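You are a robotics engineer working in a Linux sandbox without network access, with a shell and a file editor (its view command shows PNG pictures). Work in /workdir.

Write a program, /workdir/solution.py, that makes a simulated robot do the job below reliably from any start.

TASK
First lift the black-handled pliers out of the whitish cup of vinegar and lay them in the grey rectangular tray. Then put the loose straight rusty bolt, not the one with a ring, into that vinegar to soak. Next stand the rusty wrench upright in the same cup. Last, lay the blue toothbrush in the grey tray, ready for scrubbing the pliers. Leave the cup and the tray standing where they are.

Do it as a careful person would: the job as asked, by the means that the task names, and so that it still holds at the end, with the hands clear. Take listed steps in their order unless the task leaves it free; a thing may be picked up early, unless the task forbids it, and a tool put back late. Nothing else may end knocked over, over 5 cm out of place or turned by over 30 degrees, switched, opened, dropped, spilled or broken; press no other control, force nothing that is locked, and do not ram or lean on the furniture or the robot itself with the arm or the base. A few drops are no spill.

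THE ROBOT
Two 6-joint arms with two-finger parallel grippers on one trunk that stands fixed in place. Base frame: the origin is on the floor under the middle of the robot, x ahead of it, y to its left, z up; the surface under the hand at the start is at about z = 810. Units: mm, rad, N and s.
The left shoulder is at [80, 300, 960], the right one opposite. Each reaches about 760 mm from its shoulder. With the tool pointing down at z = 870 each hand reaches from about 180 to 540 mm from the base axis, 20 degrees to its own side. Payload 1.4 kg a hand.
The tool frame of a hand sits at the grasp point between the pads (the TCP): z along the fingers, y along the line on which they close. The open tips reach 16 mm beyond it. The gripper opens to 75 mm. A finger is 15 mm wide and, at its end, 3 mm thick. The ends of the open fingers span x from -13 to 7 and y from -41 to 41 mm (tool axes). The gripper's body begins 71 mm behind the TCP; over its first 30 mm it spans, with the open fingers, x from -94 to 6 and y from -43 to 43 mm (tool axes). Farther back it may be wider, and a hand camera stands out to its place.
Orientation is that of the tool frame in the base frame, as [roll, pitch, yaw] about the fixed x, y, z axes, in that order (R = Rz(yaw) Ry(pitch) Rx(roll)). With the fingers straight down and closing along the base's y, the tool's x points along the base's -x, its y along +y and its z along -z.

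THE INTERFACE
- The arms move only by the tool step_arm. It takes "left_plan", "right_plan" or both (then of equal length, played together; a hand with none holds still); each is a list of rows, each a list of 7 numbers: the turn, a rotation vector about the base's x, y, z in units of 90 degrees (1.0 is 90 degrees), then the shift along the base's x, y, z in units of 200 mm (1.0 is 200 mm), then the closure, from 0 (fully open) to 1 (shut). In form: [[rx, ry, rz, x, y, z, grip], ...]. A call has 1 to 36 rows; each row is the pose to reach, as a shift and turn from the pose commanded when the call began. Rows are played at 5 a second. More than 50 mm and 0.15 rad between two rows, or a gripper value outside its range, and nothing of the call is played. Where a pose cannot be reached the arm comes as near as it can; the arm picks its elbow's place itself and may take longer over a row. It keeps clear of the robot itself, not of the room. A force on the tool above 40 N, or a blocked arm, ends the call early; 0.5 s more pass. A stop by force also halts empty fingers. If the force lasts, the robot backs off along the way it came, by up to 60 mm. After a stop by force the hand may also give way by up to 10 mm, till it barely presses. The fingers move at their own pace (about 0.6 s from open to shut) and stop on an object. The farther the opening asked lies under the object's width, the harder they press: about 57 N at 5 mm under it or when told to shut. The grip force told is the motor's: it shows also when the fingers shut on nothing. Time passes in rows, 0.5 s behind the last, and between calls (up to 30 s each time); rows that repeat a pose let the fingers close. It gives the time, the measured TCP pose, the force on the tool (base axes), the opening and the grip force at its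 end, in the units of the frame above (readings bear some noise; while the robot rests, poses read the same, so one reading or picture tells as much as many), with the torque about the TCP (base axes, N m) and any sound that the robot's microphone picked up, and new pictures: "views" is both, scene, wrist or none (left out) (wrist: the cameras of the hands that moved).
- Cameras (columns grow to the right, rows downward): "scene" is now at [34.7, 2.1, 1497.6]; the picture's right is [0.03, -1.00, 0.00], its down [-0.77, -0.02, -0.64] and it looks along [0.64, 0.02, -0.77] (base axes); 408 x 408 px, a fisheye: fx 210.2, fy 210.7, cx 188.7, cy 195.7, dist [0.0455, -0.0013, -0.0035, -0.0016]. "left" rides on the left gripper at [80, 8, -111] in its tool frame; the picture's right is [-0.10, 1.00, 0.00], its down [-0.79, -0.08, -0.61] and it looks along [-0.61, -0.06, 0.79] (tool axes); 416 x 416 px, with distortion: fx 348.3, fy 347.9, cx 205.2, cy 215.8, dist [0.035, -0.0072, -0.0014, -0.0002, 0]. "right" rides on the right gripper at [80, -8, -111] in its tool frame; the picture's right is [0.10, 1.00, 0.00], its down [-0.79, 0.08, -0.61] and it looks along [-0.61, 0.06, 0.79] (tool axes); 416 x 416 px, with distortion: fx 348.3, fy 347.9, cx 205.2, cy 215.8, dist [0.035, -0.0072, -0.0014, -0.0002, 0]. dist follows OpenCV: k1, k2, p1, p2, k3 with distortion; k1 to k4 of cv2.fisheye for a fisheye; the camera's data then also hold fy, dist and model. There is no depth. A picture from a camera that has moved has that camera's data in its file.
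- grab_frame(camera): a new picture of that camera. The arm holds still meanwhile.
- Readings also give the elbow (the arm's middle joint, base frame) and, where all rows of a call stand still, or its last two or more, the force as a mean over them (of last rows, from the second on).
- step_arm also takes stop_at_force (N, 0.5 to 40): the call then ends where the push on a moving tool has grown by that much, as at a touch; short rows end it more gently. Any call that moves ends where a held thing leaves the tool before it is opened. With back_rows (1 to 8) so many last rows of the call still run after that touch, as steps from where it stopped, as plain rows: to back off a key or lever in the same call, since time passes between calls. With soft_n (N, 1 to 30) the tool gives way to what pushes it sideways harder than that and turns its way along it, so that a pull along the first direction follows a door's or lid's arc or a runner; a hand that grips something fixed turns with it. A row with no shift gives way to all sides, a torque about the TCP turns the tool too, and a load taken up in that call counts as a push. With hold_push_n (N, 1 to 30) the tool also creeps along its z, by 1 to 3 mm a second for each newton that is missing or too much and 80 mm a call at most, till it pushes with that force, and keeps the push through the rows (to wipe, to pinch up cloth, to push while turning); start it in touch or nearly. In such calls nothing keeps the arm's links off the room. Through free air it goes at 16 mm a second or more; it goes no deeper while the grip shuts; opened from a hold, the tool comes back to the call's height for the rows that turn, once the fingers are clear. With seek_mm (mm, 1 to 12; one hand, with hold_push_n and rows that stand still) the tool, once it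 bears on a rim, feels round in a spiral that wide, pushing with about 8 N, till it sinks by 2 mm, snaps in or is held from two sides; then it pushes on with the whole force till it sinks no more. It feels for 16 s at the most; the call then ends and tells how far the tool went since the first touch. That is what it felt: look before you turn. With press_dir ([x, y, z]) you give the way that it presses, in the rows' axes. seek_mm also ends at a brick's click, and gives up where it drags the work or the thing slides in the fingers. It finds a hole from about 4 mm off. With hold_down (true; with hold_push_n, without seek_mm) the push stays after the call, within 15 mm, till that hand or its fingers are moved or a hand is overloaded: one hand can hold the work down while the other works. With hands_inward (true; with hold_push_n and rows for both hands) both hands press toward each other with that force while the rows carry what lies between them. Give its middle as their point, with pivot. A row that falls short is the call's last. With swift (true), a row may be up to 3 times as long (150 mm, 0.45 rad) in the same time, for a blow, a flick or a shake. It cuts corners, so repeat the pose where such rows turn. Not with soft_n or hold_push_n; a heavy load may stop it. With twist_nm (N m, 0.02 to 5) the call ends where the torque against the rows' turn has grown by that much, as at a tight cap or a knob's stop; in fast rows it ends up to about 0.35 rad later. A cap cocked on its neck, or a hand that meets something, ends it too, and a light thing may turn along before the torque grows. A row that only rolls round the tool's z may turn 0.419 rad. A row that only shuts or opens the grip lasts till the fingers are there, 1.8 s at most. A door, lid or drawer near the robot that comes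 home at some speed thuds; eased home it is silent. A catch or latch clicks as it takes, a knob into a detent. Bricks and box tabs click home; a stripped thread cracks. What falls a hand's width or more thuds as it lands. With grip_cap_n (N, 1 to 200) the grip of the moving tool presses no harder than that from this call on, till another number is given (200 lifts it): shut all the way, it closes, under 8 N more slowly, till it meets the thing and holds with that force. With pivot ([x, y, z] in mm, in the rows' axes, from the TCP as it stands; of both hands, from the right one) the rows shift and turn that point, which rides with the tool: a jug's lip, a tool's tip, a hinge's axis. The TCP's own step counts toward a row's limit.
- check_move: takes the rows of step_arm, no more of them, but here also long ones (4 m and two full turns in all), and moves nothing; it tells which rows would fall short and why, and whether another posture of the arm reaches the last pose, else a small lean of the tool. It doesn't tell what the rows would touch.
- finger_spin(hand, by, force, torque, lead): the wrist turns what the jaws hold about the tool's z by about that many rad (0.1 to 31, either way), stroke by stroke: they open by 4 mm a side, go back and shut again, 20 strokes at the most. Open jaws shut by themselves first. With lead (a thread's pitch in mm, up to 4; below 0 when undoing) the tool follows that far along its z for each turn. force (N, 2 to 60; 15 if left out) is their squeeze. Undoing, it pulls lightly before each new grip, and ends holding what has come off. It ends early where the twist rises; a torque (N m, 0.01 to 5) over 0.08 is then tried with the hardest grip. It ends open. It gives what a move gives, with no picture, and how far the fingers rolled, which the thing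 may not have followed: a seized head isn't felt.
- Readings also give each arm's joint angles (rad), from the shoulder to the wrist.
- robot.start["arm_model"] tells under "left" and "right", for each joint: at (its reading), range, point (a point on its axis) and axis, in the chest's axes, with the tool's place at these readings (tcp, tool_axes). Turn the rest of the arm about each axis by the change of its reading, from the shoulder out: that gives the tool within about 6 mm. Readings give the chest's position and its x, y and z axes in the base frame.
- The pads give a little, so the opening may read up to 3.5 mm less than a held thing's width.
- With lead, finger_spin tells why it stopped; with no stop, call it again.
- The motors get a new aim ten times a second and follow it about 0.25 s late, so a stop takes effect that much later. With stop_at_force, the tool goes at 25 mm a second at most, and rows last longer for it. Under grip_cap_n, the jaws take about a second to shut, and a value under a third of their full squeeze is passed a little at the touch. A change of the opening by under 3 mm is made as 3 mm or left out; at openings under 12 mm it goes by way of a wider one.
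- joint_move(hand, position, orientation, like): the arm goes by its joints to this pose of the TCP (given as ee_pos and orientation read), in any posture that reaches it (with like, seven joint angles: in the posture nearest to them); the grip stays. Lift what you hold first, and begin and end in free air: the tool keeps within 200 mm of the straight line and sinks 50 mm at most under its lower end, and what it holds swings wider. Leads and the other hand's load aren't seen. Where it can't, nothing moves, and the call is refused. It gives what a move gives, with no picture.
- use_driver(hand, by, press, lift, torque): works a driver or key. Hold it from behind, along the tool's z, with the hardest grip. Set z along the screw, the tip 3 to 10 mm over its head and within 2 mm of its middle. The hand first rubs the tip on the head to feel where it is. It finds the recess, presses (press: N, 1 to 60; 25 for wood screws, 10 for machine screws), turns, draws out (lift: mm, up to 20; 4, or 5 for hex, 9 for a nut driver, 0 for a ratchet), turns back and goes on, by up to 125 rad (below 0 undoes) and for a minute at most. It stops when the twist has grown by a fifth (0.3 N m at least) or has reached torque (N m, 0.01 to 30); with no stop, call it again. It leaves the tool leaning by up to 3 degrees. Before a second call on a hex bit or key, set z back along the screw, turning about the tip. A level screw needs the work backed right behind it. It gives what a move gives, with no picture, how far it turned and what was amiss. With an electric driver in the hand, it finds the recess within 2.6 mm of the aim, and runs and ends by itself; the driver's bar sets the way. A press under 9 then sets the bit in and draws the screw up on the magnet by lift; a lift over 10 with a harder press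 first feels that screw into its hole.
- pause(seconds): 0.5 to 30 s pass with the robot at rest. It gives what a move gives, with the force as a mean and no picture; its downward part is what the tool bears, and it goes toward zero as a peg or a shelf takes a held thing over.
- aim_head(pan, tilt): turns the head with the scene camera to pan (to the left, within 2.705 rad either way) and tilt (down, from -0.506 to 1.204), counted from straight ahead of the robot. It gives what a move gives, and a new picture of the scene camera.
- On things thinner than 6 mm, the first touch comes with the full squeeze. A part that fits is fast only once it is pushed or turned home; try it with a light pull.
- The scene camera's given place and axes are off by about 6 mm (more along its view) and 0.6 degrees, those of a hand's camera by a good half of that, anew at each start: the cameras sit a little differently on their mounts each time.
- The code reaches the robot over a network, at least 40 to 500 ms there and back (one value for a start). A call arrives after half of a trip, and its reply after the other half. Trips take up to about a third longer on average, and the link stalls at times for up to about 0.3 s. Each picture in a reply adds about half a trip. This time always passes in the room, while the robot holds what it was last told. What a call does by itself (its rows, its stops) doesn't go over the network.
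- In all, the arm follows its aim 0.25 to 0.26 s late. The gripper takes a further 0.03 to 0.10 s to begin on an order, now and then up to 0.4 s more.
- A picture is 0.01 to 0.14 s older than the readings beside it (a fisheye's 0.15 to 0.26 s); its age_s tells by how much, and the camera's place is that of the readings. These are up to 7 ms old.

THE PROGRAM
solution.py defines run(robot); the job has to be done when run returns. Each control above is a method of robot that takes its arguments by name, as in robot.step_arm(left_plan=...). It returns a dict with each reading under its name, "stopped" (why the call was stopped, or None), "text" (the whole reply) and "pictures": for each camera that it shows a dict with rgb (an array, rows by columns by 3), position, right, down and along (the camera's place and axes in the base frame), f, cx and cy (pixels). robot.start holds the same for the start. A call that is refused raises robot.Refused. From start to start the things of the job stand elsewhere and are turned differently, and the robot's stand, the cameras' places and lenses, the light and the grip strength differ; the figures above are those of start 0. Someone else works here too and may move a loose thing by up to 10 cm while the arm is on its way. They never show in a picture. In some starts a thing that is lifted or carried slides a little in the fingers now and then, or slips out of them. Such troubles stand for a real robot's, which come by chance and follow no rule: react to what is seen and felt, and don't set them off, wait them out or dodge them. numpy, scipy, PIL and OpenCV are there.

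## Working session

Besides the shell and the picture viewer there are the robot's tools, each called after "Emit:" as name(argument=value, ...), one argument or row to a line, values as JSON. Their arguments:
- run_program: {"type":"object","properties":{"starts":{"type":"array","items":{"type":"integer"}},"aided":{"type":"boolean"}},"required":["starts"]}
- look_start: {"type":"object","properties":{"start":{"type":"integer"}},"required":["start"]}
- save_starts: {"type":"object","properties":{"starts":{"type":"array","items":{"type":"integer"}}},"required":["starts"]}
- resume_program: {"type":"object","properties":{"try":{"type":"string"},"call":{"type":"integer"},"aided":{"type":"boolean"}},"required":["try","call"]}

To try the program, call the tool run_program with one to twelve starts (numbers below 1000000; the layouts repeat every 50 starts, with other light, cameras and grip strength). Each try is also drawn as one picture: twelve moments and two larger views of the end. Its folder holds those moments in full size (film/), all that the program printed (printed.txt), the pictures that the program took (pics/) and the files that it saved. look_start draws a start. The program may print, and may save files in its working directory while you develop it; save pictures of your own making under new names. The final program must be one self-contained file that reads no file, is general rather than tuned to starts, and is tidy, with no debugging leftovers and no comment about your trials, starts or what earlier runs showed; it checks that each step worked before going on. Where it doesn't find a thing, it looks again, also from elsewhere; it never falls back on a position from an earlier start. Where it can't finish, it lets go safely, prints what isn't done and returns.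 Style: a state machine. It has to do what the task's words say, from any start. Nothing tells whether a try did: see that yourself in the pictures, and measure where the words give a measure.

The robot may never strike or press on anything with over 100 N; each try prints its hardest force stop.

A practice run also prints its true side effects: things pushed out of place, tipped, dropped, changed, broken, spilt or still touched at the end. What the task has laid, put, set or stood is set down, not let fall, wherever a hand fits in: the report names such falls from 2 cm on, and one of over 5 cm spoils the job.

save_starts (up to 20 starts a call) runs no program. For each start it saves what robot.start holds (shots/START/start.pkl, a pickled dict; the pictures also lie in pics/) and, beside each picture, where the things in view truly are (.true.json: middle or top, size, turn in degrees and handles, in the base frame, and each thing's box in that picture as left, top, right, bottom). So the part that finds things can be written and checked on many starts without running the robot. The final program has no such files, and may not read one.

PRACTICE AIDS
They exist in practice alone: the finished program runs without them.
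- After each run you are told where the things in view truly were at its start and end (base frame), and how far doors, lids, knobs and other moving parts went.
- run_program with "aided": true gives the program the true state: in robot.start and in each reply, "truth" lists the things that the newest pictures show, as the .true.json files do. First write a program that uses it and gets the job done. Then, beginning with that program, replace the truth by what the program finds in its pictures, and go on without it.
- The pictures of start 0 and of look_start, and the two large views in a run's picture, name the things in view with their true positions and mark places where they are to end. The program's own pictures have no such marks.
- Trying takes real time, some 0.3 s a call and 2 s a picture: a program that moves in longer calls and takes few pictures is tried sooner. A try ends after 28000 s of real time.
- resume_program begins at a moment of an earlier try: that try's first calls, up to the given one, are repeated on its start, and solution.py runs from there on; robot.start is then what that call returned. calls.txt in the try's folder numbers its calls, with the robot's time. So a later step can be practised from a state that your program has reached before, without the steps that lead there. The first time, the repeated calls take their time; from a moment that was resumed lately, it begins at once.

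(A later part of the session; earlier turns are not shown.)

```bash
cd /workdir && ls && wc -l src/*.py && cat src/80_job.py
```

```text
__pycache__
dev
pics
runs
shots
solution.py
src
start0
    8 src/00_about.py
  198 src/10_geometry.py
   75 src/20_camera.py
   56 src/25_hand.py
  196 src/30_arm.py
  112 src/40_calibration.py
  119 src/50_shapes.py
  179 src/55_vision.py
   98 src/60_room.py
  332 src/70_planning.py
  417 src/80_job.py
 1790 total
# ----------------------------------------------------------------- the job

class State(Enum):
    """The states of the job. Each is handled by the method of its name, which returns the next."""
    SWEEP = auto()      # both hands take pictures of the whole table
    SURVEY = auto()     # find cup, tray and items in them
    CHOOSE = auto()     # tick the current item off, or decide how to take it
    DRAW = auto()       # lift the pliers out of the cup by their handles
    LAY = auto()        # lay them flat, to be taken anew at their joint
    PICK = auto()       # take a lying item
    CARRY = auto()      # bring it over the place where it is to go
    INSPECT = auto()    # see how it sits in the fingers, and where that place is now
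    LOWER = auto()      # set it down
    RELEASE = auto()    # let go and withdraw
    SEEK = auto()       # see where the item is now
    RECOVER = auto()    # get clear after trouble
    GIVE_UP = auto()    # set down what is held and let go
    FINISH = auto()     # park the hands


# Tool poses: x, y towards the arm's own side, z, and tilt and roll in degrees.
SWEEP = ((340, 360, 900, 5, -10), (400, 470, 1020, 15, -10), (400, 260, 1020, 15, 10), (420, 170, 1030, 25, 80),
         (600, 160, 1040, 62, 105), (470, 50, 1030, 30, 0), (400, 100, 1030, 25, -80), (290, 60, 1020, 15, 5))
PARKED = (250, 520, 1020, 15, 0)
MOST_SETBACKS, MOST_PICKS = 10, 12     # per item
SURE_RIM, SURE_IN_CUP = 0.42, 0.53     # matches from which these count as found


def own_side_pose(side, x, y, z, tilt, roll):
    sign = 1 if side == "left" else -1
    point = vec(x, sign * y, z)
    return Pose(point, tool_axes(bearing(side, point), tilt * DEG, sign * roll * DEG))


def change(shape, before, after):
    """How far a shape moves at most between two poses."""
    return norm(after.carry(shape.points) - before.carry(shape.points)).max()


class Job:
    def __init__(self, robot):
        self.rig, self.room = Rig(robot), Room()
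        self.arms = list(self.rig.arms.values())
        self.to_do = list(ITEMS)
        self.setbacks = self.picks = self.sweeps = self.inspections = 0
        self.calibrated = False
        self.views = []
        self.arm = self.way = self.target = None   # who carries the item, how, and to which tool pose
        self.expected = None                       # where the item was last seen or let go
        self.set_down = False                      # whether it was last let go at its goal

    @property
    def item(self):
        return self.to_do[0]

    @property
    def helper(self):
        return self.rig.other(self.arm)

    def run(self):
        state = State.SWEEP
        while state:
            try:
                state = getattr(self, state.name.lower())()
            except Trouble as trouble:
                print(f"Trouble in {state.name}: {trouble}.")
                self.setbacks += 1
                if state in (State.GIVE_UP, State.FINISH):
                    state = State.FINISH if self.setbacks < MOST_SETBACKS + 4 else None
                else:
                    state = State.RECOVER if self.setbacks <= MOST_SETBACKS else State.GIVE_UP
        for item in self.to_do:
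            print(f"Not done: the {item.name} into the {item.goal}.")

    # Moves and looks that several states use.

    def travel(self, arm, pose):
        arm.follow(plan_path(self.room, arm, arm.solve(pose)), "carry" if arm.held else "fast")

    def withdraw(self, arm, wish=35):
        if free_gap(self.room, arm, arm.joints) < 0.7 * wish:
            arm.glide(plan_escape(self.room, arm, wish))

    def park(self, arm):
        pose = own_side_pose(arm.side, *PARKED)
        if norm(arm.pose.p - pose.p) > 30:
            self.withdraw(arm)
            self.travel(arm, pose)

    def free_hand(self, arm):
        """Gets an empty hand clear and open, with the other one out of its way."""
        self.park(self.rig.other(arm))
        self.withdraw(arm)
        if arm.closure:
            arm.grip(FULL_OPENING)

    def observe(self, arm, points, **wishes):
        self.withdraw(arm)
        if arm.closure:
            arm.grip(FULL_OPENING)
        self.travel(arm, plan_view(self.room, arm, points, **wishes))
        return arm.look()

    def close_on(self, width):
        """Shuts the fingers on the item and checks that they hold something of its width."""
        arm = self.arm
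        arm.grip(0, rows=6)
        if abs(arm.opening - width + 1.5) > 0.15 * width + 3:
            raise Trouble(f"the fingers closed to {arm.opening:.0f} mm on the {self.item.name}")
        arm.held, self.set_down = self.item, False
        del self.room.places[self.item]

    def let_go(self):
        """Opens the fingers: a little, or over the cup as far as there is room."""
        room, arm = self.room, self.arm
        if arm.held:
            self.expected = room.places[arm.held] = arm.pose @ arm.hold
        arm.held, arm.trim = None, np.zeros(6)
        openings = [arm.opening + 12]
        if outside_cup(room.cup, arm.pose.p) < 0:
            openings += [opening for opening in np.linspace(arm.opening + 22, FULL_OPENING, 5)
                         if opening <= arm.opening + 22 or room.gap(hand_solid(arm.pose, opening), ITEMS) > 3]
        arm.grip(max(openings))

    def update_vessel(self, name, view):
        """Corrects the place of the cup or the tray from a view. Returns how far it has moved."""
        shape, before = {"cup": CUP, "tray": TRAY}[name], getattr(self.room, name)
        score, place = find_again(shape, before, view)
        if score < SURE_RIM - 0.1:
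            found = find_lying(shape, [view], before.p[:2] - 110, before.p[:2] + 110)
            if not found or found[0][0] < SURE_RIM + 0.1:
                raise Trouble(f"the {name} cannot be seen")
            place = found[0][1]
        shift, depth = place.p - before.p, unit((before.p - view.pose.p) * [1, 1, 0])
        if abs(shift @ depth) < 12:
            place = place.shifted(-0.7 * (shift @ depth) * depth)
        if shape is CUP:
            place = Pose(place.p, before.R)
        if norm(shift) > 12:
            outside = outside_cup if shape is CUP else outside_tray
            for item, pose in self.room.places.items():
                if outside(before, pose.p) < 0:
                    self.room.places[item] = place @ before.inverse() @ pose
        setattr(self.room, name, place)
        return change(shape, before, place)

    def spot(self, item, views, low=TABLE_LOW, high=TABLE_HIGH):
        """Notes an item's place if the views show it lying within a rectangle."""
        for score, place in find_lying(item.shape, views, low, high)[:1]:
            if score > item.sure:
                self.room.places[item] = raised(place, self.room.floor_under(place.p) - TABLE)
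                return True
        return False

    def spot_in_cup(self, item, views):
        """Notes an item's place if the views show it in the cup."""
        cup = self.room.cup
        score, place = find_handles(cup, views) if item is THE_PLIERS else find_in_cup(item, cup, views)
        if score > SURE_IN_CUP:
            self.room.places[item] = place
        return score > SURE_IN_CUP

    # The states.

    def sweep(self):
        for arm in self.arms:
            self.withdraw(arm, 35 if self.room.cup else 130)
            self.park(arm)
        self.sweeps += 1
        self.views = []
        for arm in self.arms:
            self.free_hand(arm)
            for station in SWEEP:
                variation = RANDOM.uniform(-1, 1, 5) * (20, 30, 0, 4, 10) * (self.sweeps > 1)
                pose = own_side_pose(arm.side, *station + variation)
                if self.sweeps == 1 or free_gap(self.room, arm, arm.solve(pose)) > 20:
                    self.travel(arm, pose)
                    self.views.append(arm.look())
            self.park(arm)
        if not self.calibrated and calibrate_arms(self.rig, self.views) > 2.5:
            raise Trouble("the pictures of the table do not agree")
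        self.calibrated = True
        return State.SURVEY

    def survey(self):
        room, views, self.views = self.room, self.views, []
        cups = [cup for score, cup in find_lying(CUP, views) if score > SURE_RIM]
        if room.cup:
            near = [cup for cup in cups if norm(cup.p - room.cup.p) < 120]
            room.cup = near[0] if near else room.cup
        else:
            handles = [find_handles(cup, clearest(views, CUP, cup, 6))[0] for cup in cups]
            if max(handles, default=0) < SURE_IN_CUP:
                raise Trouble("no cup with pliers in it was found")
            room.cup = cups[np.argmax(handles)]
        room.other_cups = [cup for cup in cups if norm(cup.p - room.cup.p) > 80]
        for score, tray in find_lying(TRAY, views)[:1]:
            room.tray = tray if score > SURE_RIM else room.tray
        room.map_clutter(views)
        for item in self.to_do:
            room.places.pop(item, None)
            if not (item is THE_PLIERS and self.spot_in_cup(item, clearest(views, CUP, room.cup, 6))):
                self.spot(item, views)
        if not room.tray:
            raise Trouble("the tray was not found")
        if self.item not in room.places and self.set_down:
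            print(f"The {self.item.name} is hidden from view: let go in the {self.item.goal}, and nowhere else.")
            room.places[self.item] = self.expected
        if self.item not in room.places:
            raise Trouble(f"the {self.item.name} was not found")
        return State.CHOOSE

    def choose(self):
        room, item = self.room, self.item
        if item not in room.places or not room.tray:
            return State.SWEEP
        self.expected = place = room.places[item]
        if room.in_cup(place) if item.goal == "cup" else self.set_down and room.in_tray(item, place):
            print(f"Done: the {item.name} into the {item.goal}.")
            self.to_do.pop(0)
            self.setbacks = self.picks = 0
            self.expected, self.set_down = None, False
            return State.CHOOSE if self.to_do else State.FINISH
        self.picks += 1
        if self.picks > MOST_PICKS:
            return State.GIVE_UP
        return State.DRAW if room.in_cup(place) else State.PICK

    def draw(self):
        room = self.room
        self.arm, how = plan_handle_grasp(room, self.arms)
        arm = self.arm
        self.free_hand(arm)
        tool = handle_grasp(room.places[THE_PLIERS], *how)
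        self.travel(arm, raised(backed(tool, 30), 50))
        points = np.vstack([room.cup.carry(CUP.points), room.places[THE_PLIERS].carry(HANDLES.points)])
        side_view = self.observe(self.helper, points, distance=330, steepness=35 * DEG, across=tool.R[:, 1],
                                 keep_off=arm_solid(arm, arm.solve(tool)))
        if self.update_vessel("cup", side_view) > 12:
            return State.CHOOSE
        if not self.spot_in_cup(THE_PLIERS, [side_view, arm.look()]):
            raise Trouble("the pliers' handles cannot be seen")
        tool = handle_grasp(room.places[THE_PLIERS], *how)
        arm.glide(raised(tool, 32))
        arm.settle(raised(tool, 32))
        arm.glide(tool)
        arm.settle(tool, within=3, tries=2)
        hold = arm.pose.inverse() @ room.places[THE_PLIERS]
        arm.hold = hold.shifted(-EY * (hold.p + HANDLE_GRIP * hold.R[:, 0]))
        self.close_on(63)
        for _ in range(3):
            arm.glide(plan_escape(room, arm, 45))
            if lowest(placed(PLIERS.solid, arm.pose @ arm.hold)) > TABLE + CUP_HEIGHT + 15:
                return State.LAY
        raise Trouble("the pliers do not come clear of the cup")

    def lay(self):
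        arm = self.arm
        self.park(self.helper)
        arc = plan_laying_arc(self.room, arm)
        self.travel(arm, raised(arc[0], 45))
        arm.settle(raised(arc[0], 45), within=6)
        arm.follow(np.vstack([arm.line(arc[0]), arm.solve(arc)]), "slow")
        arm.settle(arc[-1], within=4, tries=2)
        self.let_go()
        arm.glide(backed(arm.pose, 60))
        return State.SEEK

    def pick(self):
        room, item = self.room, self.item
        for self.way in ((IntoTray if item.goal == "tray" else IntoCup)(room, item), OntoTable(room, item)):
            if plan := plan_grasp(room, self.arms, item, self.way):
                break
        else:
            raise Trouble(f"no hand can take the {item.name}")
        self.arm, grip, how = plan
        arm, width = self.arm, grip[2]
        self.free_hand(arm)
        self.travel(arm, backed(grasp(item, room.places[item], grip, *how)[0], 75))
        score, place = find_again(item.shape, room.places[item], arm.look())
        if score < item.sure - 0.1:
            return State.SEEK
        room.places[item] = place
        tool, arm.hold = grasp(item, place, grip, *how)
        arm.grip(width + 22)
        arm.glide(backed(tool, 20))
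        arm.settle(backed(tool, 20), within=1.5)
        arm.glide(raised(tool, -5))
        self.close_on(width)
        arm.glide(raised(tool, 50))
        self.inspections = 0
        return State.CARRY

    def carry(self):
        arm = self.arm
        self.target = plan_release(arm, self.way)
        if not self.target:
            self.way, self.inspections = OntoTable(self.room, self.item), 0
            self.target = plan_release(arm, self.way)
        if not self.target:
            raise Trouble(f"the {self.item.name} cannot be set down as it is held")
        entry = self.way.entry(self.target, arm.hold)
        needed = joined(*[arm_solid(arm, arm.solve(pose)) for pose in (entry, self.target)])
        if not self.inspections or between(needed, arm_solid(self.helper, self.helper.joints)) < 25:
            self.park(self.helper)
            self.inspections = 0
        self.travel(arm, entry)
        arm.settle(entry, within=3)
        return State.INSPECT

    def inspect(self):
        room, arm, item = self.room, self.arm, self.item
        to_goal = not isinstance(self.way, OntoTable)
        if self.inspections:
            view = self.helper.look()
        else:
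            rim = room.cup.carry(CUP.points) if item.goal == "cup" else room.tray.carry(TRAY.points)
            points = np.vstack([(arm.pose @ arm.hold).carry(item.shape.points)] + [rim[::3]] * to_goal)
            view = self.observe(self.helper, points, distance=340, steepness=35 * DEG, across=arm.pose.R[:, 1],
                                keep_off=arm_solid(arm, arm.solve(self.target)))
        self.inspections += 1
        score, hold = find_held(item.shape, arm.pose, arm.hold, view)
        if score < 0.3:
            raise Trouble(f"the {item.name} cannot be seen in the fingers")
        moved = max(change(item.shape, arm.hold, hold), self.update_vessel(item.goal, view) if to_goal else 0)
        if moved < 3 + 2 * self.inspections:
            return State.LOWER
        if self.inspections > 5:
            raise Trouble(f"the {item.name} does not stay still in the fingers")
        arm.hold = hold
        return State.CARRY

    def lower(self):
        arm, target = self.arm, self.target
        entry = self.way.entry(target, arm.hold)
        for share in np.linspace(0, 1, math.ceil(norm(entry.p - target.p) / 50) + 1)[1:]:
            goal = entry.towards(target, share)
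            arm.glide(goal)
            if arm.pose.p[2] - goal.p[2] > 19:
                if isinstance(self.way, IntoCup):
                    foot = target.p + target.R @ self.way.foot(arm.hold)[1]
                    self.room.blocked.append((foot - self.room.cup.p)[:2])
                arm.glide(entry)
                raise Trouble(f"the {self.item.name} does not go down")
        arm.settle(raised(target, 0 if self.item is THE_BOLT else -3), within=2.5, tries=2)
        return State.RELEASE

    def release(self):
        self.let_go()
        self.set_down = not isinstance(self.way, OntoTable)
        self.arm.glide(plan_escape(self.room, self.arm, 40))
        return State.SEEK

    def seek(self):
        room, item = self.room, self.item
        centre = vec(*self.expected.p[:2], TABLE)
        arms = sorted(self.arms, key=lambda arm: norm(FOOT[arm.side] - centre))
        for arm in self.arms:
            self.withdraw(arm)
        if item is not THE_BRUSH and (norm(centre - room.cup.p) < 100 or item not in room.places):
            views, points = [], room.cup.carry(box_points((-40, -40, 30), (40, 40, 180), 60))
            for arm, steepness in zip(arms * 2, (65, 65, 85, 45)):
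                self.free_hand(arm)
                views.append(self.observe(arm, points, steepness=steepness * DEG))
                if len(views) > 1 and self.spot_in_cup(item, views):
                    return State.CHOOSE
        views = []
        for arm, radius in zip((arms[0], *arms), (115, 170, 170)):
            self.free_hand(arm)
            points = centre + radius * heading(np.arange(12) * math.pi / 6)
            views.append(self.observe(arm, points, distance=170 + 1.4 * radius))
            if self.spot(item, views, centre[:2] - radius, centre[:2] + radius):
                if self.set_down and item.goal == "tray":
                    self.update_vessel("tray", views[-1])
                return State.CHOOSE
        return State.SWEEP

    def recover(self):
        arm = self.arm
        if arm and arm.held and not arm.is_empty:
            self.withdraw(arm)
            if arm.opening > 45:
                return State.LAY
            self.inspections = 0
            if self.setbacks % 3 == 0:
                self.way = OntoTable(self.room, self.item)
            return State.CARRY
        if arm and arm.closure:
            self.let_go()
        return State.SEEK if self.expected else State.SWEEP

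    def give_up(self):
        arm = self.arm
        if arm and arm.held and not arm.is_empty:
            self.withdraw(arm)
            if arm.opening > 45:
                self.lay()
                return State.FINISH
            self.park(self.helper)
            way = OntoTable(self.room, self.item)
            height = lowest(arm_solid(arm, arm.joints)) - TABLE
            target = plan_release(arm, way) or raised(arm.pose, -height)
            self.travel(arm, way.entry(target, arm.hold))
            arm.glide(raised(target, -5))
        if arm and arm.closure:
            self.let_go()
        return State.FINISH

    def finish(self):
        for arm in self.arms:
            if not arm.held:
                self.park(arm)
        return None


def run(robot):
    Job(robot).run()
```

```bash
cd /workdir/dev && cat rep.py && OMP_NUM_THREADS=1 python rep.py 015
```

```text
# rep.py RUNPREFIX: compact report of runs
import sys,glob,re,pickle,numpy as np
for d in sorted(glob.glob(f'/workdir/runs/{sys.argv[1]}_start*'),key=lambda d:int(d.split('start')[1])):
    D=open(d+'/dbg.txt').read(); seq=''; 
    code=dict(SWEEP='W',SURVEY='',CHOOSE='',DRAW='D',LAY='Y',PICK='P',CARRY='c',INSPECT='',LOWER='l',RELEASE='',SEEK='s',RECOVER='!',GIVE_UP='G',FINISH='F'); last=None
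    for m in re.finditer(r'^([A-Z_]+) (\w*)',D,re.M):
        if m[2]!=last: seq+=' '; last=m[2]
        seq+=code.get(m[1],'')
    sc=lambda k:' '.join(x[1:] for x in re.findall(k+r' (-?\d\.\d\d)',D))
    T={}
    try:
        for tag,r,k,st in pickle.load(open(d+'/log.pkl','rb')):
            for x in r.get('truth') or []: T[x['name']]=x
    except Exception as e: pass
    g=lambda n,k:T.get(n,{}).get(k)
    print(d.split('start')[1],seq,'| held',sc(r'held \w+'),'| incup',sc(r'incup \w+'),'| wr',g('old wrench','tilt'),g('old wrench','foot_top_z'),'bolt',g('coach bolt','foot_top_z'),'br',g('blue toothbrush','foot_top_z'))
    if 'Traceback' in D: print(D[D.index('Traceback'):][-600:])
2  WDYsPcls Pccls Pccls Pccls F | held .75 .79 .78 .70 .68 .68 .62 | incup .67 .72 | wr 88 [808.0, 984.0] bolt [810.0, 898.0] br [813.0, 832.0]
3  WDYsPccls Pcls P!sP!sP!sPcclsPcls Pccls F | held .75 .74 .85 .83 .77 .63 .63 .62 | incup .65 .77 | wr 79 [812.0, 985.0] bolt [809.0, 896.0] br [814.0, 831.0]
4  WDYsPccls Pcls PcclsW Pcls F | held .77 .77 .76 .60 .60 .63 | incup .65 .36 .41 .26 | wr 91 [812.0, 987.0] bolt [807.0, 890.0] br [814.0, 831.0]
8  WDYsPccls Pccls PcclsPccls Pccccls F | held .71 .70 .84 .85 .84 .82 .55 .80 .72 .74 .75 .74 | incup .70 .77 | wr 90 [811.0, 987.0] bolt [808.0, 899.0] br [814.0, 831.0]
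9  WDYsPccls Pccls Pccls PsPccls F | held .83 .83 .84 .83 .67 .72 .68 .71 | incup .65 .70 | wr 100 [812.0, 985.0] bolt [811.0, 900.0] br [813.0, 832.0]
17  WDYsPccls PclsW Pccls Pccccls F | held .62 .61 .80 .68 .65 .54 .52 .62 .60 | incup .35 .37 .37 .67 | wr 90 [811.0, 987.0] bolt [866.0, 954.0] br [813.0, 832.0]
```

```bash
cd /workdir/dev && cat tr.py; ls ../runs/015_start17; OMP_NUM_THREADS=1 python tr.py 015_start17 "coach bolt" | tail -20; cat ../runs/015_start17/printed.txt | tail -20
```

```text
# tr.py RUN name [from to]: truth of a thing over the calls, relative to the cup
from off import *
L=load(sys.argv[1]); last=None; cup=None
lo,hi=(int(sys.argv[3]),int(sys.argv[4])) if len(sys.argv)>3 else (0,9999)
for n,(tag,r,k,st) in enumerate(L):
    for x in r.get('truth') or []:
        if sys.argv[2] in x['name'] and 'size' in x:
            s=(x['centre'],x.get('yaw'),x.get('tilt'),x.get('foot_top_z'))
            if s!=last and lo<=n<=hi: print(n,tag,*s)
            last=s
calls.txt
dbg.txt
film
film.png
fits.pkl
log.pkl
pics
printed.txt
solution.py
0 start [567.0, -5.0, 822.0] 93.0 0 [810.0, 834.0]
90 pick [570.0, -5.0, 822.0] 91.0 6 [809.0, 835.0]
91 pick [568.0, -3.0, 873.0] 91.0 7 [860.0, 886.0]
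92 carry [736.0, 159.0, 1011.0] 162.0 62 [967.0, 1056.0]
93 inspect [736.0, 160.0, 1010.0] 162.0 62 [965.0, 1055.0]
95 lower [735.0, 160.0, 979.0] 163.0 62 [934.0, 1023.0]
96 lower [735.0, 159.0, 946.0] 162.0 63 [901.0, 990.0]
97 release [758.0, 158.0, 910.0] 136.0 82 [866.0, 954.0]
170 lower [758.0, 157.0, 910.0] 140.0 82 [866.0, 954.0]
171 lower [758.0, 157.0, 910.0] 141.0 82 [866.0, 954.0]
172 lower [758.0, 157.0, 910.0] 142.0 82 [865.0, 954.0]
173 release [758.0, 157.0, 910.0] 142.0 82 [866.0, 954.0]
Done: the pliers into the tray.
The bolt is hidden from view: let go in the cup, and nowhere else.
Done: the bolt into the cup.
Done: the wrench into the cup.
Done: the toothbrush into the tray.
```

```bash
cd /workdir && cat src/50_shapes.py src/55_vision.py
```

```text
# ------------------------------------------------------------------ shapes
# A thing is known by points of its outline. At each of them the colour should change in a
# known way from inside to outside. The colours below weigh the logarithms of R, G and B.

RUST = np.array([2.0, -2.0, -0.6]) / 0.75
BLUE = np.array([-1.0, 0.0, 1.0]) / 0.35
BLACK = np.array([-0.5, -0.3, -0.2]) / 0.55
WHITE = np.array([0.2, 0.3, 0.5]) / 0.12


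def edges(points, outward, along, width, height, colour):
    """One part of an outline: a row for each point, on a core of elliptic cross-section."""
    count = len(points)
    return np.hstack([np.broadcast_to(np.reshape(a, (-1, n)), (count, n)) for a, n in
                      ((points, 3), (unit(outward), 3), (along, 3), (width, 1), (height, 1), (colour, 3))])


def flanks(colour, stations, step=5.0):
    """Both sides of a rod, given by stations (x, y, half width, half height)."""
    stations = np.array(stations, float)
    length = np.r_[0, np.cumsum(norm(np.diff(stations[:, :2], axis=0)))]
    marks = np.linspace(0, length[-1], math.ceil(length[-1] / step) + 1)
    x, y, width, height = (np.interp(marks, length, column) for column in stations.T)
    along = unit(np.gradient(vec(x, y, 0), axis=0))
    return [edges(vec(x, y, 0), sign * np.cross(EZ, along), along, width, height, colour) for sign in (1, -1)]


def knob(colour, x, y, width, height, degrees):
    """A rounded end, seen in the given directions from its middle."""
    outward = heading(np.array(degrees) * DEG)
    return edges(vec(x, y, np.zeros(len(outward))), outward, np.zeros(3), width, height, colour)


def rim(half_length, half_width, radius, z, count):
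    """The thin bright rim of a vessel: a rectangle with rounded corners."""
    angle = np.arange(0.5, 720) * 0.5 * DEG
    ring = np.sign(heading(angle)) * [half_length - radius, half_width - radius, 0] + radius * heading(angle)
    ring = np.vstack([ring, ring[:1]])
    outer, inner = flanks(WHITE, np.c_[ring[:, :2], np.full((len(ring), 2), 1.2)],
                          norm(np.diff(ring, axis=0)).sum() / count)
    outer[:, 2] = inner[:, 2] = z
    return [np.vstack(halves) for halves in zip(np.array_split(outer, 4), np.array_split(inner, 4))]


class Shape:
    """An outline in parts that count equally, and the frame's pose when the thing lies."""

    def __init__(self, parts, height=0.0, slope=0.0, period=2 * math.pi):
        rows = np.vstack(parts)
        self.points, self.outward, self.along = rows[:, :3], rows[:, 3:6], rows[:, 6:9]
        self.width, self.height, self.colour = rows[:, 9], rows[:, 10], rows[:, 11:]
        self.weight = np.concatenate([np.full(len(part), 1 / len(part)) for part in parts]) / len(parts)
        radius = np.maximum(np.minimum(self.width, self.height), 1)
        centres = self.points + self.outward * np.maximum(self.width - radius, 0)[:, None]
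        self.solid = balls(centres, radius)[np.unique(np.rint(centres / 5), axis=0, return_index=True)[1]]
        self.reach = (norm(self.solid[:, :2]) + self.solid[:, 3]).max()
        self.rest = Pose(EZ * height, about(1, slope))
        self.period = period          # the turn after which it looks the same
        self.is_rim = period < 2 * math.pi

    def at(self, x, y, yaw, floor=TABLE):
        return lying(x, y, yaw, floor) @ self.rest


def handle(sign, upto=9):
    stations = [(-76, 24.7, 4.1, 4.1), (-65, 27, 4.2, 4.2), (-52, 29.2, 4.6, 4.6), (-41, 29.5, 4.8, 4.8),
                (-30, 27.3, 5, 5), (-18, 22, 5, 5), (-7, 15.5, 4.6, 4.6)]
    return flanks(BLACK, np.array(stations[:upto]) * [1, sign, 1, 1], 4.0)


def handle_end(sign):
    return knob(BLACK, -76, 24.7 * sign, 4.1, 4.1, (150, 180, 210))


BOLT = Shape([*flanks(RUST, [(-28, 0, 5, 5), (39, 0, 5, 5)]), knob(RUST, 40.5, 0, 2, 5, (-8, 0, 8)),
              np.vstack([knob(RUST, -36.5, 0, 12, 12, (-90, 90)), knob(RUST, -36, 0, 6.5, 12, (175, 185))])],
             height=8.4, slope=5.2 * DEG)
WRENCH = Shape([*flanks(RUST, [(-58, 0, 6, 2.5), (52, 0, 7, 2.5)], 7.0),
                knob(RUST, -75, 0, 12, 6, range(60, 301, 30)),
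                np.vstack([knob(RUST, 72, 0, 14.5, 4, (-120, -90, -60, 60, 90, 120)),
                           knob(-RUST, 80, 0, 6, 0, (-90, 90, 180))])], height=4)
BRUSH = Shape([*flanks(BLUE, [(-69, 0, 7, 5.5), (-50, 0, 7.4, 5.8), (-2, 0, 5.8, 5)]),
               np.vstack([knob(BLUE, -71, 0, 2, 0, (175, 185)), knob(BLUE, 0, 0, 2, 0, (-5, 5))]),
               np.vstack([*flanks(WHITE, [(10, 0, 4.6, 4), (50, 0, 3.8, 3), (66, 0, 6.2, 3), (88, 0, 6.2, 3)]),
                          knob(WHITE, 89, 0, 6, 3, (-40, 0, 40)), knob(WHITE, -88, 0, 7, 5, range(90, 271, 45))])],
              height=6)
PLIERS = Shape([np.vstack(handle(1)), np.vstack(handle(-1)),
                np.vstack([handle_end(1), handle_end(-1), knob(BLACK, 77, 0, 2, 2, (-10, 0, 10))]),
                *flanks(BLACK, [(16, 0, 10, 4), (28, 0, 11, 4.5), (38, 0, 11, 4.5), (48, 0, 9, 4), (74, 0, 2.5, 2)])],
               height=5.5)
HANDLES = Shape([np.vstack(handle(sign, upto)) for sign in (1, -1) for upto in (2, 5)]
                + [handle_end(1), handle_end(-1)])

CUP_HEIGHT, CUP_RADIUS, CUP_FLOOR_RADIUS = 134.0, 45.5, 33.0
TRAY_HEIGHT, TRAY_HALF = 45.0, np.array([120.0, 65.0])
CUP = Shape(rim(CUP_RADIUS - 1.2, CUP_RADIUS - 1.2, CUP_RADIUS - 1.2, CUP_HEIGHT - 1.2, 40), period=0.01)
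TRAY = Shape(rim(*TRAY_HALF - 1.6, 18, TRAY_HEIGHT - 1.2, 56), period=math.pi)


@dataclass(eq=False)
class Item:
    """A thing to be moved. A grip is (x from, x to, width there, flip, cost); see grasp()."""
    name: str
    shape: Shape
    goal: str
    weight: float      # N
    sure: float        # the match from which it counts as found
    grips: tuple
    shoulders: tuple   # (x, half height) where it widens, which the fingers have to miss


THE_PLIERS = Item("pliers", PLIERS, "tray", 1.5, 0.6, ((18, 26, 22, 0, 0), (24, 34, 22, math.pi, 0)), ((7, 4),))
THE_BOLT = Item("bolt", BOLT, "cup", 0.5, 0.78, ((-18, 0, 10, math.pi, 0), (27, 31, 10, 0, 0)), ((-35, 11),))
THE_WRENCH = Item("wrench", WRENCH, "cup", 0.8, 0.65, ((40, 49, 16, 0, 0), (-54, -44, 13.5, math.pi, 1)),
                  ((64, 4), (-67, 5)))
THE_BRUSH = Item("toothbrush", BRUSH, "tray", 0.2, 0.55, ((-25, -8, 14, 0, 0), (-25, -8, 14, math.pi, 0)), ((-90, 5),))
ITEMS = (THE_PLIERS, THE_BOLT, THE_WRENCH, THE_BRUSH)


# ------------------------------------------------------------------ vision

def outline_match(shape, poses, view, softness=1.0):
    """How well each outline point shows in a view (-1 to 1), and whether it is in sight."""
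    eye = apply(flipped(poses.R), view.pose.p - poses.p)[..., None, :]
    pixel = norm(shape.points - eye)[..., None] / view.focal[0]
    ray = unit(shape.points - eye)
    along = unit(shape.along - (shape.along * ray).sum(-1, keepdims=True) * ray)
    normal = unit(shape.outward - sum((shape.outward * axis).sum(-1, keepdims=True) * axis for axis in (ray, along)))
    radius = np.hypot(shape.width * (normal * shape.outward).sum(-1), shape.height * normal[..., 2])[..., None]
    margin = 1.8 * softness * pixel
    inner = np.maximum(radius - margin, 0)
    spots = [view.project(poses.carry(shape.points + normal * r)) for r in (inner, np.maximum(radius, margin / 2) + margin)]
    inside, outside = (sample(view.tones(softness), uv) for uv in spots)
    seen = np.minimum(*(sample(view.free, uv) for uv in spots))
    return np.tanh(((inside - outside) * shape.colour).sum(-1)), seen


def match(shape, poses, views, softness=1.0):
    """The mean match of a shape at each pose. What no view shows counts as a poor match."""
    matches, seen = np.array([outline_match(shape, poses, view, softness) for view in views]).swapaxes(0, 1)
    return (((matches * seen).sum(0) + 0.05) / (seen.sum(0) + 0.15)) @ shape.weight / 0.9


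def fit(shape, views, pose_of, guess, spread, tries=200):
    """The parameters near a guess at which pose_of puts the shape where the views show it."""
    best, spread = np.array(guess, float), np.array(spread, float)
    for softness, count in zip((3, 2.5, 2, 1.5, 1, 1, 1, 1), (3, 2, 1, 1, 1, 1, 1, 1)):
        trial = np.vstack([best, best + spread * RANDOM.uniform(-1, 1, (count * tries, len(best)))])
        scores = match(shape, pose_of(*trial.T), views, softness)
        best, spread = trial[scores.argmax()], spread * 0.55
    return best, scores.max()


def credit(shape, pose, view):
    """The match of that part of a shape which a view shows; 0 if it shows too little."""
    matches, seen = outline_match(shape, pose, view)
    share = seen @ shape.weight
    return (matches * seen) @ shape.weight / max(share, 0.4)


def clearest(views, shape, pose, count=3):
    """The few views that show a shape at this pose largest."""
    points = pose.carry(shape.points)
    size = [view.sees(points).mean() ** 2 * view.focal[0] / norm(view.pose.p - pose.p) for view in views]
    return [views[i] for i in np.argsort(size)[::-1][:count]]


def edge_evidence(shape, views, chart, sectors):
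    """For each outward direction, how much every spot of a chart looks like the shape's edge."""
    colour = shape.colour[0].astype(np.float32)
    evidence, seen = np.zeros((sectors,) + chart.points.shape[:2], np.float32), 0.3
    for view in views:
        uv = view.project(chart.points)
        steepness = (view.pose.p[2] - chart.points[..., 2]) / norm(chart.points - view.pose.p)
        weight = cv2.erode(sample(view.free, uv), np.ones((5, 5))) * steepness.astype(np.float32) ** 2
        tone = blur(sample(view.tones(1.0), uv) @ colour, 0.6)
        seen = seen + weight
        for k in range(sectors // 2):
            dx, dy, _ = 1.8 * heading(2 * math.pi * k / sectors)
            ahead, behind = (cv2.warpAffine(tone, np.array([[1, 0, s * dy], [0, 1, s * dx]]), tone.shape[::-1])
                             for s in (-1, 1))
            if shape.is_rim:
                evidence[[k, k + sectors // 2]] += weight * (np.tanh(tone - ahead) + np.tanh(tone - behind))
            else:
                evidence[[k, k + sectors // 2]] += weight * np.tanh([behind - ahead, ahead - behind])
    return maximum_filter(evidence / seen, (1, 2, 2))


def survey(shape, views, low, high, count=6):
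    """The most promising places (x, y, yaw) of a lying shape within a rectangle of the table."""
    main = (shape.colour == shape.colour[0]).all(1)
    outward, step, sectors = shape.outward[main], 2.0, 24
    outline = shape.points[main] + outward * shape.width[main, None] * (not shape.is_rim)
    reach = norm(outline[:, :2]).max()
    border = int(reach / step) + 2
    chart = Chart(np.subtract(low, border * step), np.add(high, border * step), step,
                  TABLE + shape.rest.p[2] + outline[0, 2])
    evidence = edge_evidence(shape, views, chart, sectors)
    rows, columns = np.array(evidence.shape[1:]) - 2 * border
    top, top_yaw = np.full((rows, columns), -1.0), np.zeros((rows, columns))
    for yaw in np.arange(0, shape.period, 5 / reach):
        cells = np.rint(outline @ about(2, yaw).T / step).astype(int) + border
        sector = np.rint((np.arctan2(outward[:, 1], outward[:, 0]) + yaw) * sectors / (2 * math.pi))
        score = np.zeros((rows, columns), np.float32)
        for (i, j, _), k, weight in zip(cells, sector.astype(int) % sectors, shape.weight[main]):
            score = cv2.scaleAdd(evidence[k, i:i + rows, j:j + columns], weight, score)
        top_yaw[score > top] = yaw
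        top = np.maximum(top, score)
    peaks = np.argwhere((top == maximum_filter(top, 21)) & (top > 0))
    peaks = peaks[np.argsort(-top[tuple(peaks.T)])[:count]]
    return [(*chart.points[i + border, j + border, :2], top_yaw[i, j]) for i, j in peaks]


def find_lying(shape, views, low=TABLE_LOW, high=TABLE_HIGH):
    """Where a shape may lie within a rectangle of the table: (match, pose), the best first."""
    middle = shape.points[(shape.colour == shape.colour[0]).all(1), 0]
    middle = (middle.min() + middle.max()) / 2
    found = []
    for x, y, yaw in survey(shape, views, low, high):
        near = clearest(views, shape, shape.at(x, y, yaw), 5 if shape.is_rim else 3)
        guesses = [(x, y, yaw)]
        if not shape.is_rim:
            guesses.append((x + 2 * middle * math.cos(yaw), y + 2 * middle * math.sin(yaw), yaw + math.pi))
        fits = [fit(shape, near, shape.at, guess, (6, 6, 8 / shape.reach), 60) for guess in guesses]
        best, score = max(fits, key=lambda result: result[1])
        found.append((score, shape.at(*best)))
    return sorted(found, key=lambda result: -result[0])


def find_again(shape, place, view, within=12.0):
    """A lying shape's pose near a known place, and its credit in the view."""
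    floor = place.p[2] - shape.rest.p[2]

    def pose_of(x, y, yaw):
        return shape.at(x, y, yaw, floor)

    pose = pose_of(*fit(shape, [view], pose_of, (*place.p[:2], place.yaw), (within, within, within / shape.reach))[0])
    return credit(shape, pose, view), pose


def find_handles(cup, views):
    """The match and the pose of pliers that stand in a cup."""
    def pose_of(azimuth, out, aside, up, lean, skew):
        R = about(2, azimuth) @ about(1, math.pi / 2 + lean) @ about(2, skew)
        return Pose(cup.p + apply(about(2, azimuth), vec(out, aside, up)) + 80 * R[..., 0], R)

    fits = [fit(HANDLES, views, pose_of, (azimuth, 34, 0, 152, 0.37, 0), (0.3, 5, 12, 2, 0.05, 0.08), 30)
            for azimuth in np.arange(12) * math.pi / 6]
    best, score = fit(HANDLES, views, pose_of, max(fits, key=lambda result: result[1])[0], (0.1, 4, 4, 3, 0.06, 0.06))
    return score, pose_of(*best)


def find_in_cup(item, cup, views):
    """The match and the pose of the bolt or the wrench, leaning in a cup.

    The bolt shows through the mouth as a dark bar, the wrench as a rusty one above the vinegar.
    """
    colour, beside, leans_at, shown = ((2 * BLACK, 8, 68, (8, 70)) if item is THE_BOLT else
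                                       (RUST, 11, CUP_HEIGHT - 6, (100, 150)))

    def axis(x, y, azimuth, out):
        foot = vec(x, y, 0) * np.minimum(1, 30 / np.hypot(x, y + 1e-6))[..., None]
        return cup.p + foot + 6 * EZ, unit(out[..., None] * heading(azimuth) + leans_at * EZ - foot)

    def cost(*parameters):
        foot, up = (part[:, None] for part in axis(*parameters))
        points = foot + up * np.linspace(*shown, 12)[:, None]
        depth = np.maximum(TABLE + CUP_HEIGHT - points[..., 2:], 0)
        total, count = 0, 6
        for view in views:
            ray = points - view.pose.p
            in_mouth = norm((points + ray * depth / ray[..., 2:] - cup.p)[..., :2]) < CUP_RADIUS - 5
            seen = view.sees(points) & (in_mouth | (depth[..., 0] == 0))
            left, middle, right = (sample(view.tones(1.5), view.project(points + k * unit(np.cross(ray, up)))) @ colour
                                   for k in (-beside, 0, beside))
            total += (np.tanh(middle - np.maximum(left, right)) * seen).sum(-1)
            count += seen.sum(-1)
        return -total / count

    least, best = minimise(cost, [(-30, 30), (-30, 30), (-math.pi, math.pi), (20, 44)], size=800)
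    foot, up = (part[0] for part in axis(*best[:, None]))
    return -least, Pose(foot + item.shape.points[:, 0].max() * up,
                        about(2, math.atan2(up[1], up[0])) @ about(1, -math.asin(up[2])))


def find_held(shape, tool, hold, view):
    """The credit and the pose in the tool frame of a held shape, which may have slid or pivoted."""
    pad = Pose(vec(0, 0, 10), np.eye(3))

    def slipped(x, y, z, pitch, yaw):
        return pad @ Pose(np.zeros(3), about(1, pitch) @ about(2, yaw)) @ pad.inverse().shifted(vec(x, y, z)) @ hold

    fits = [fit(shape, [view], lambda *how: tool @ slipped(*how), (0, 0, 0, pitch, 0), (18, 2, 7, 0.2, 0.02), 120)
            for pitch in (0, -0.35, 0.35, -0.7, 0.7)]
    seen = slipped(*max(fits, key=lambda result: result[1] - 0.1 * abs(result[0][3]))[0])
    return credit(shape, tool @ seen, view), seen
```

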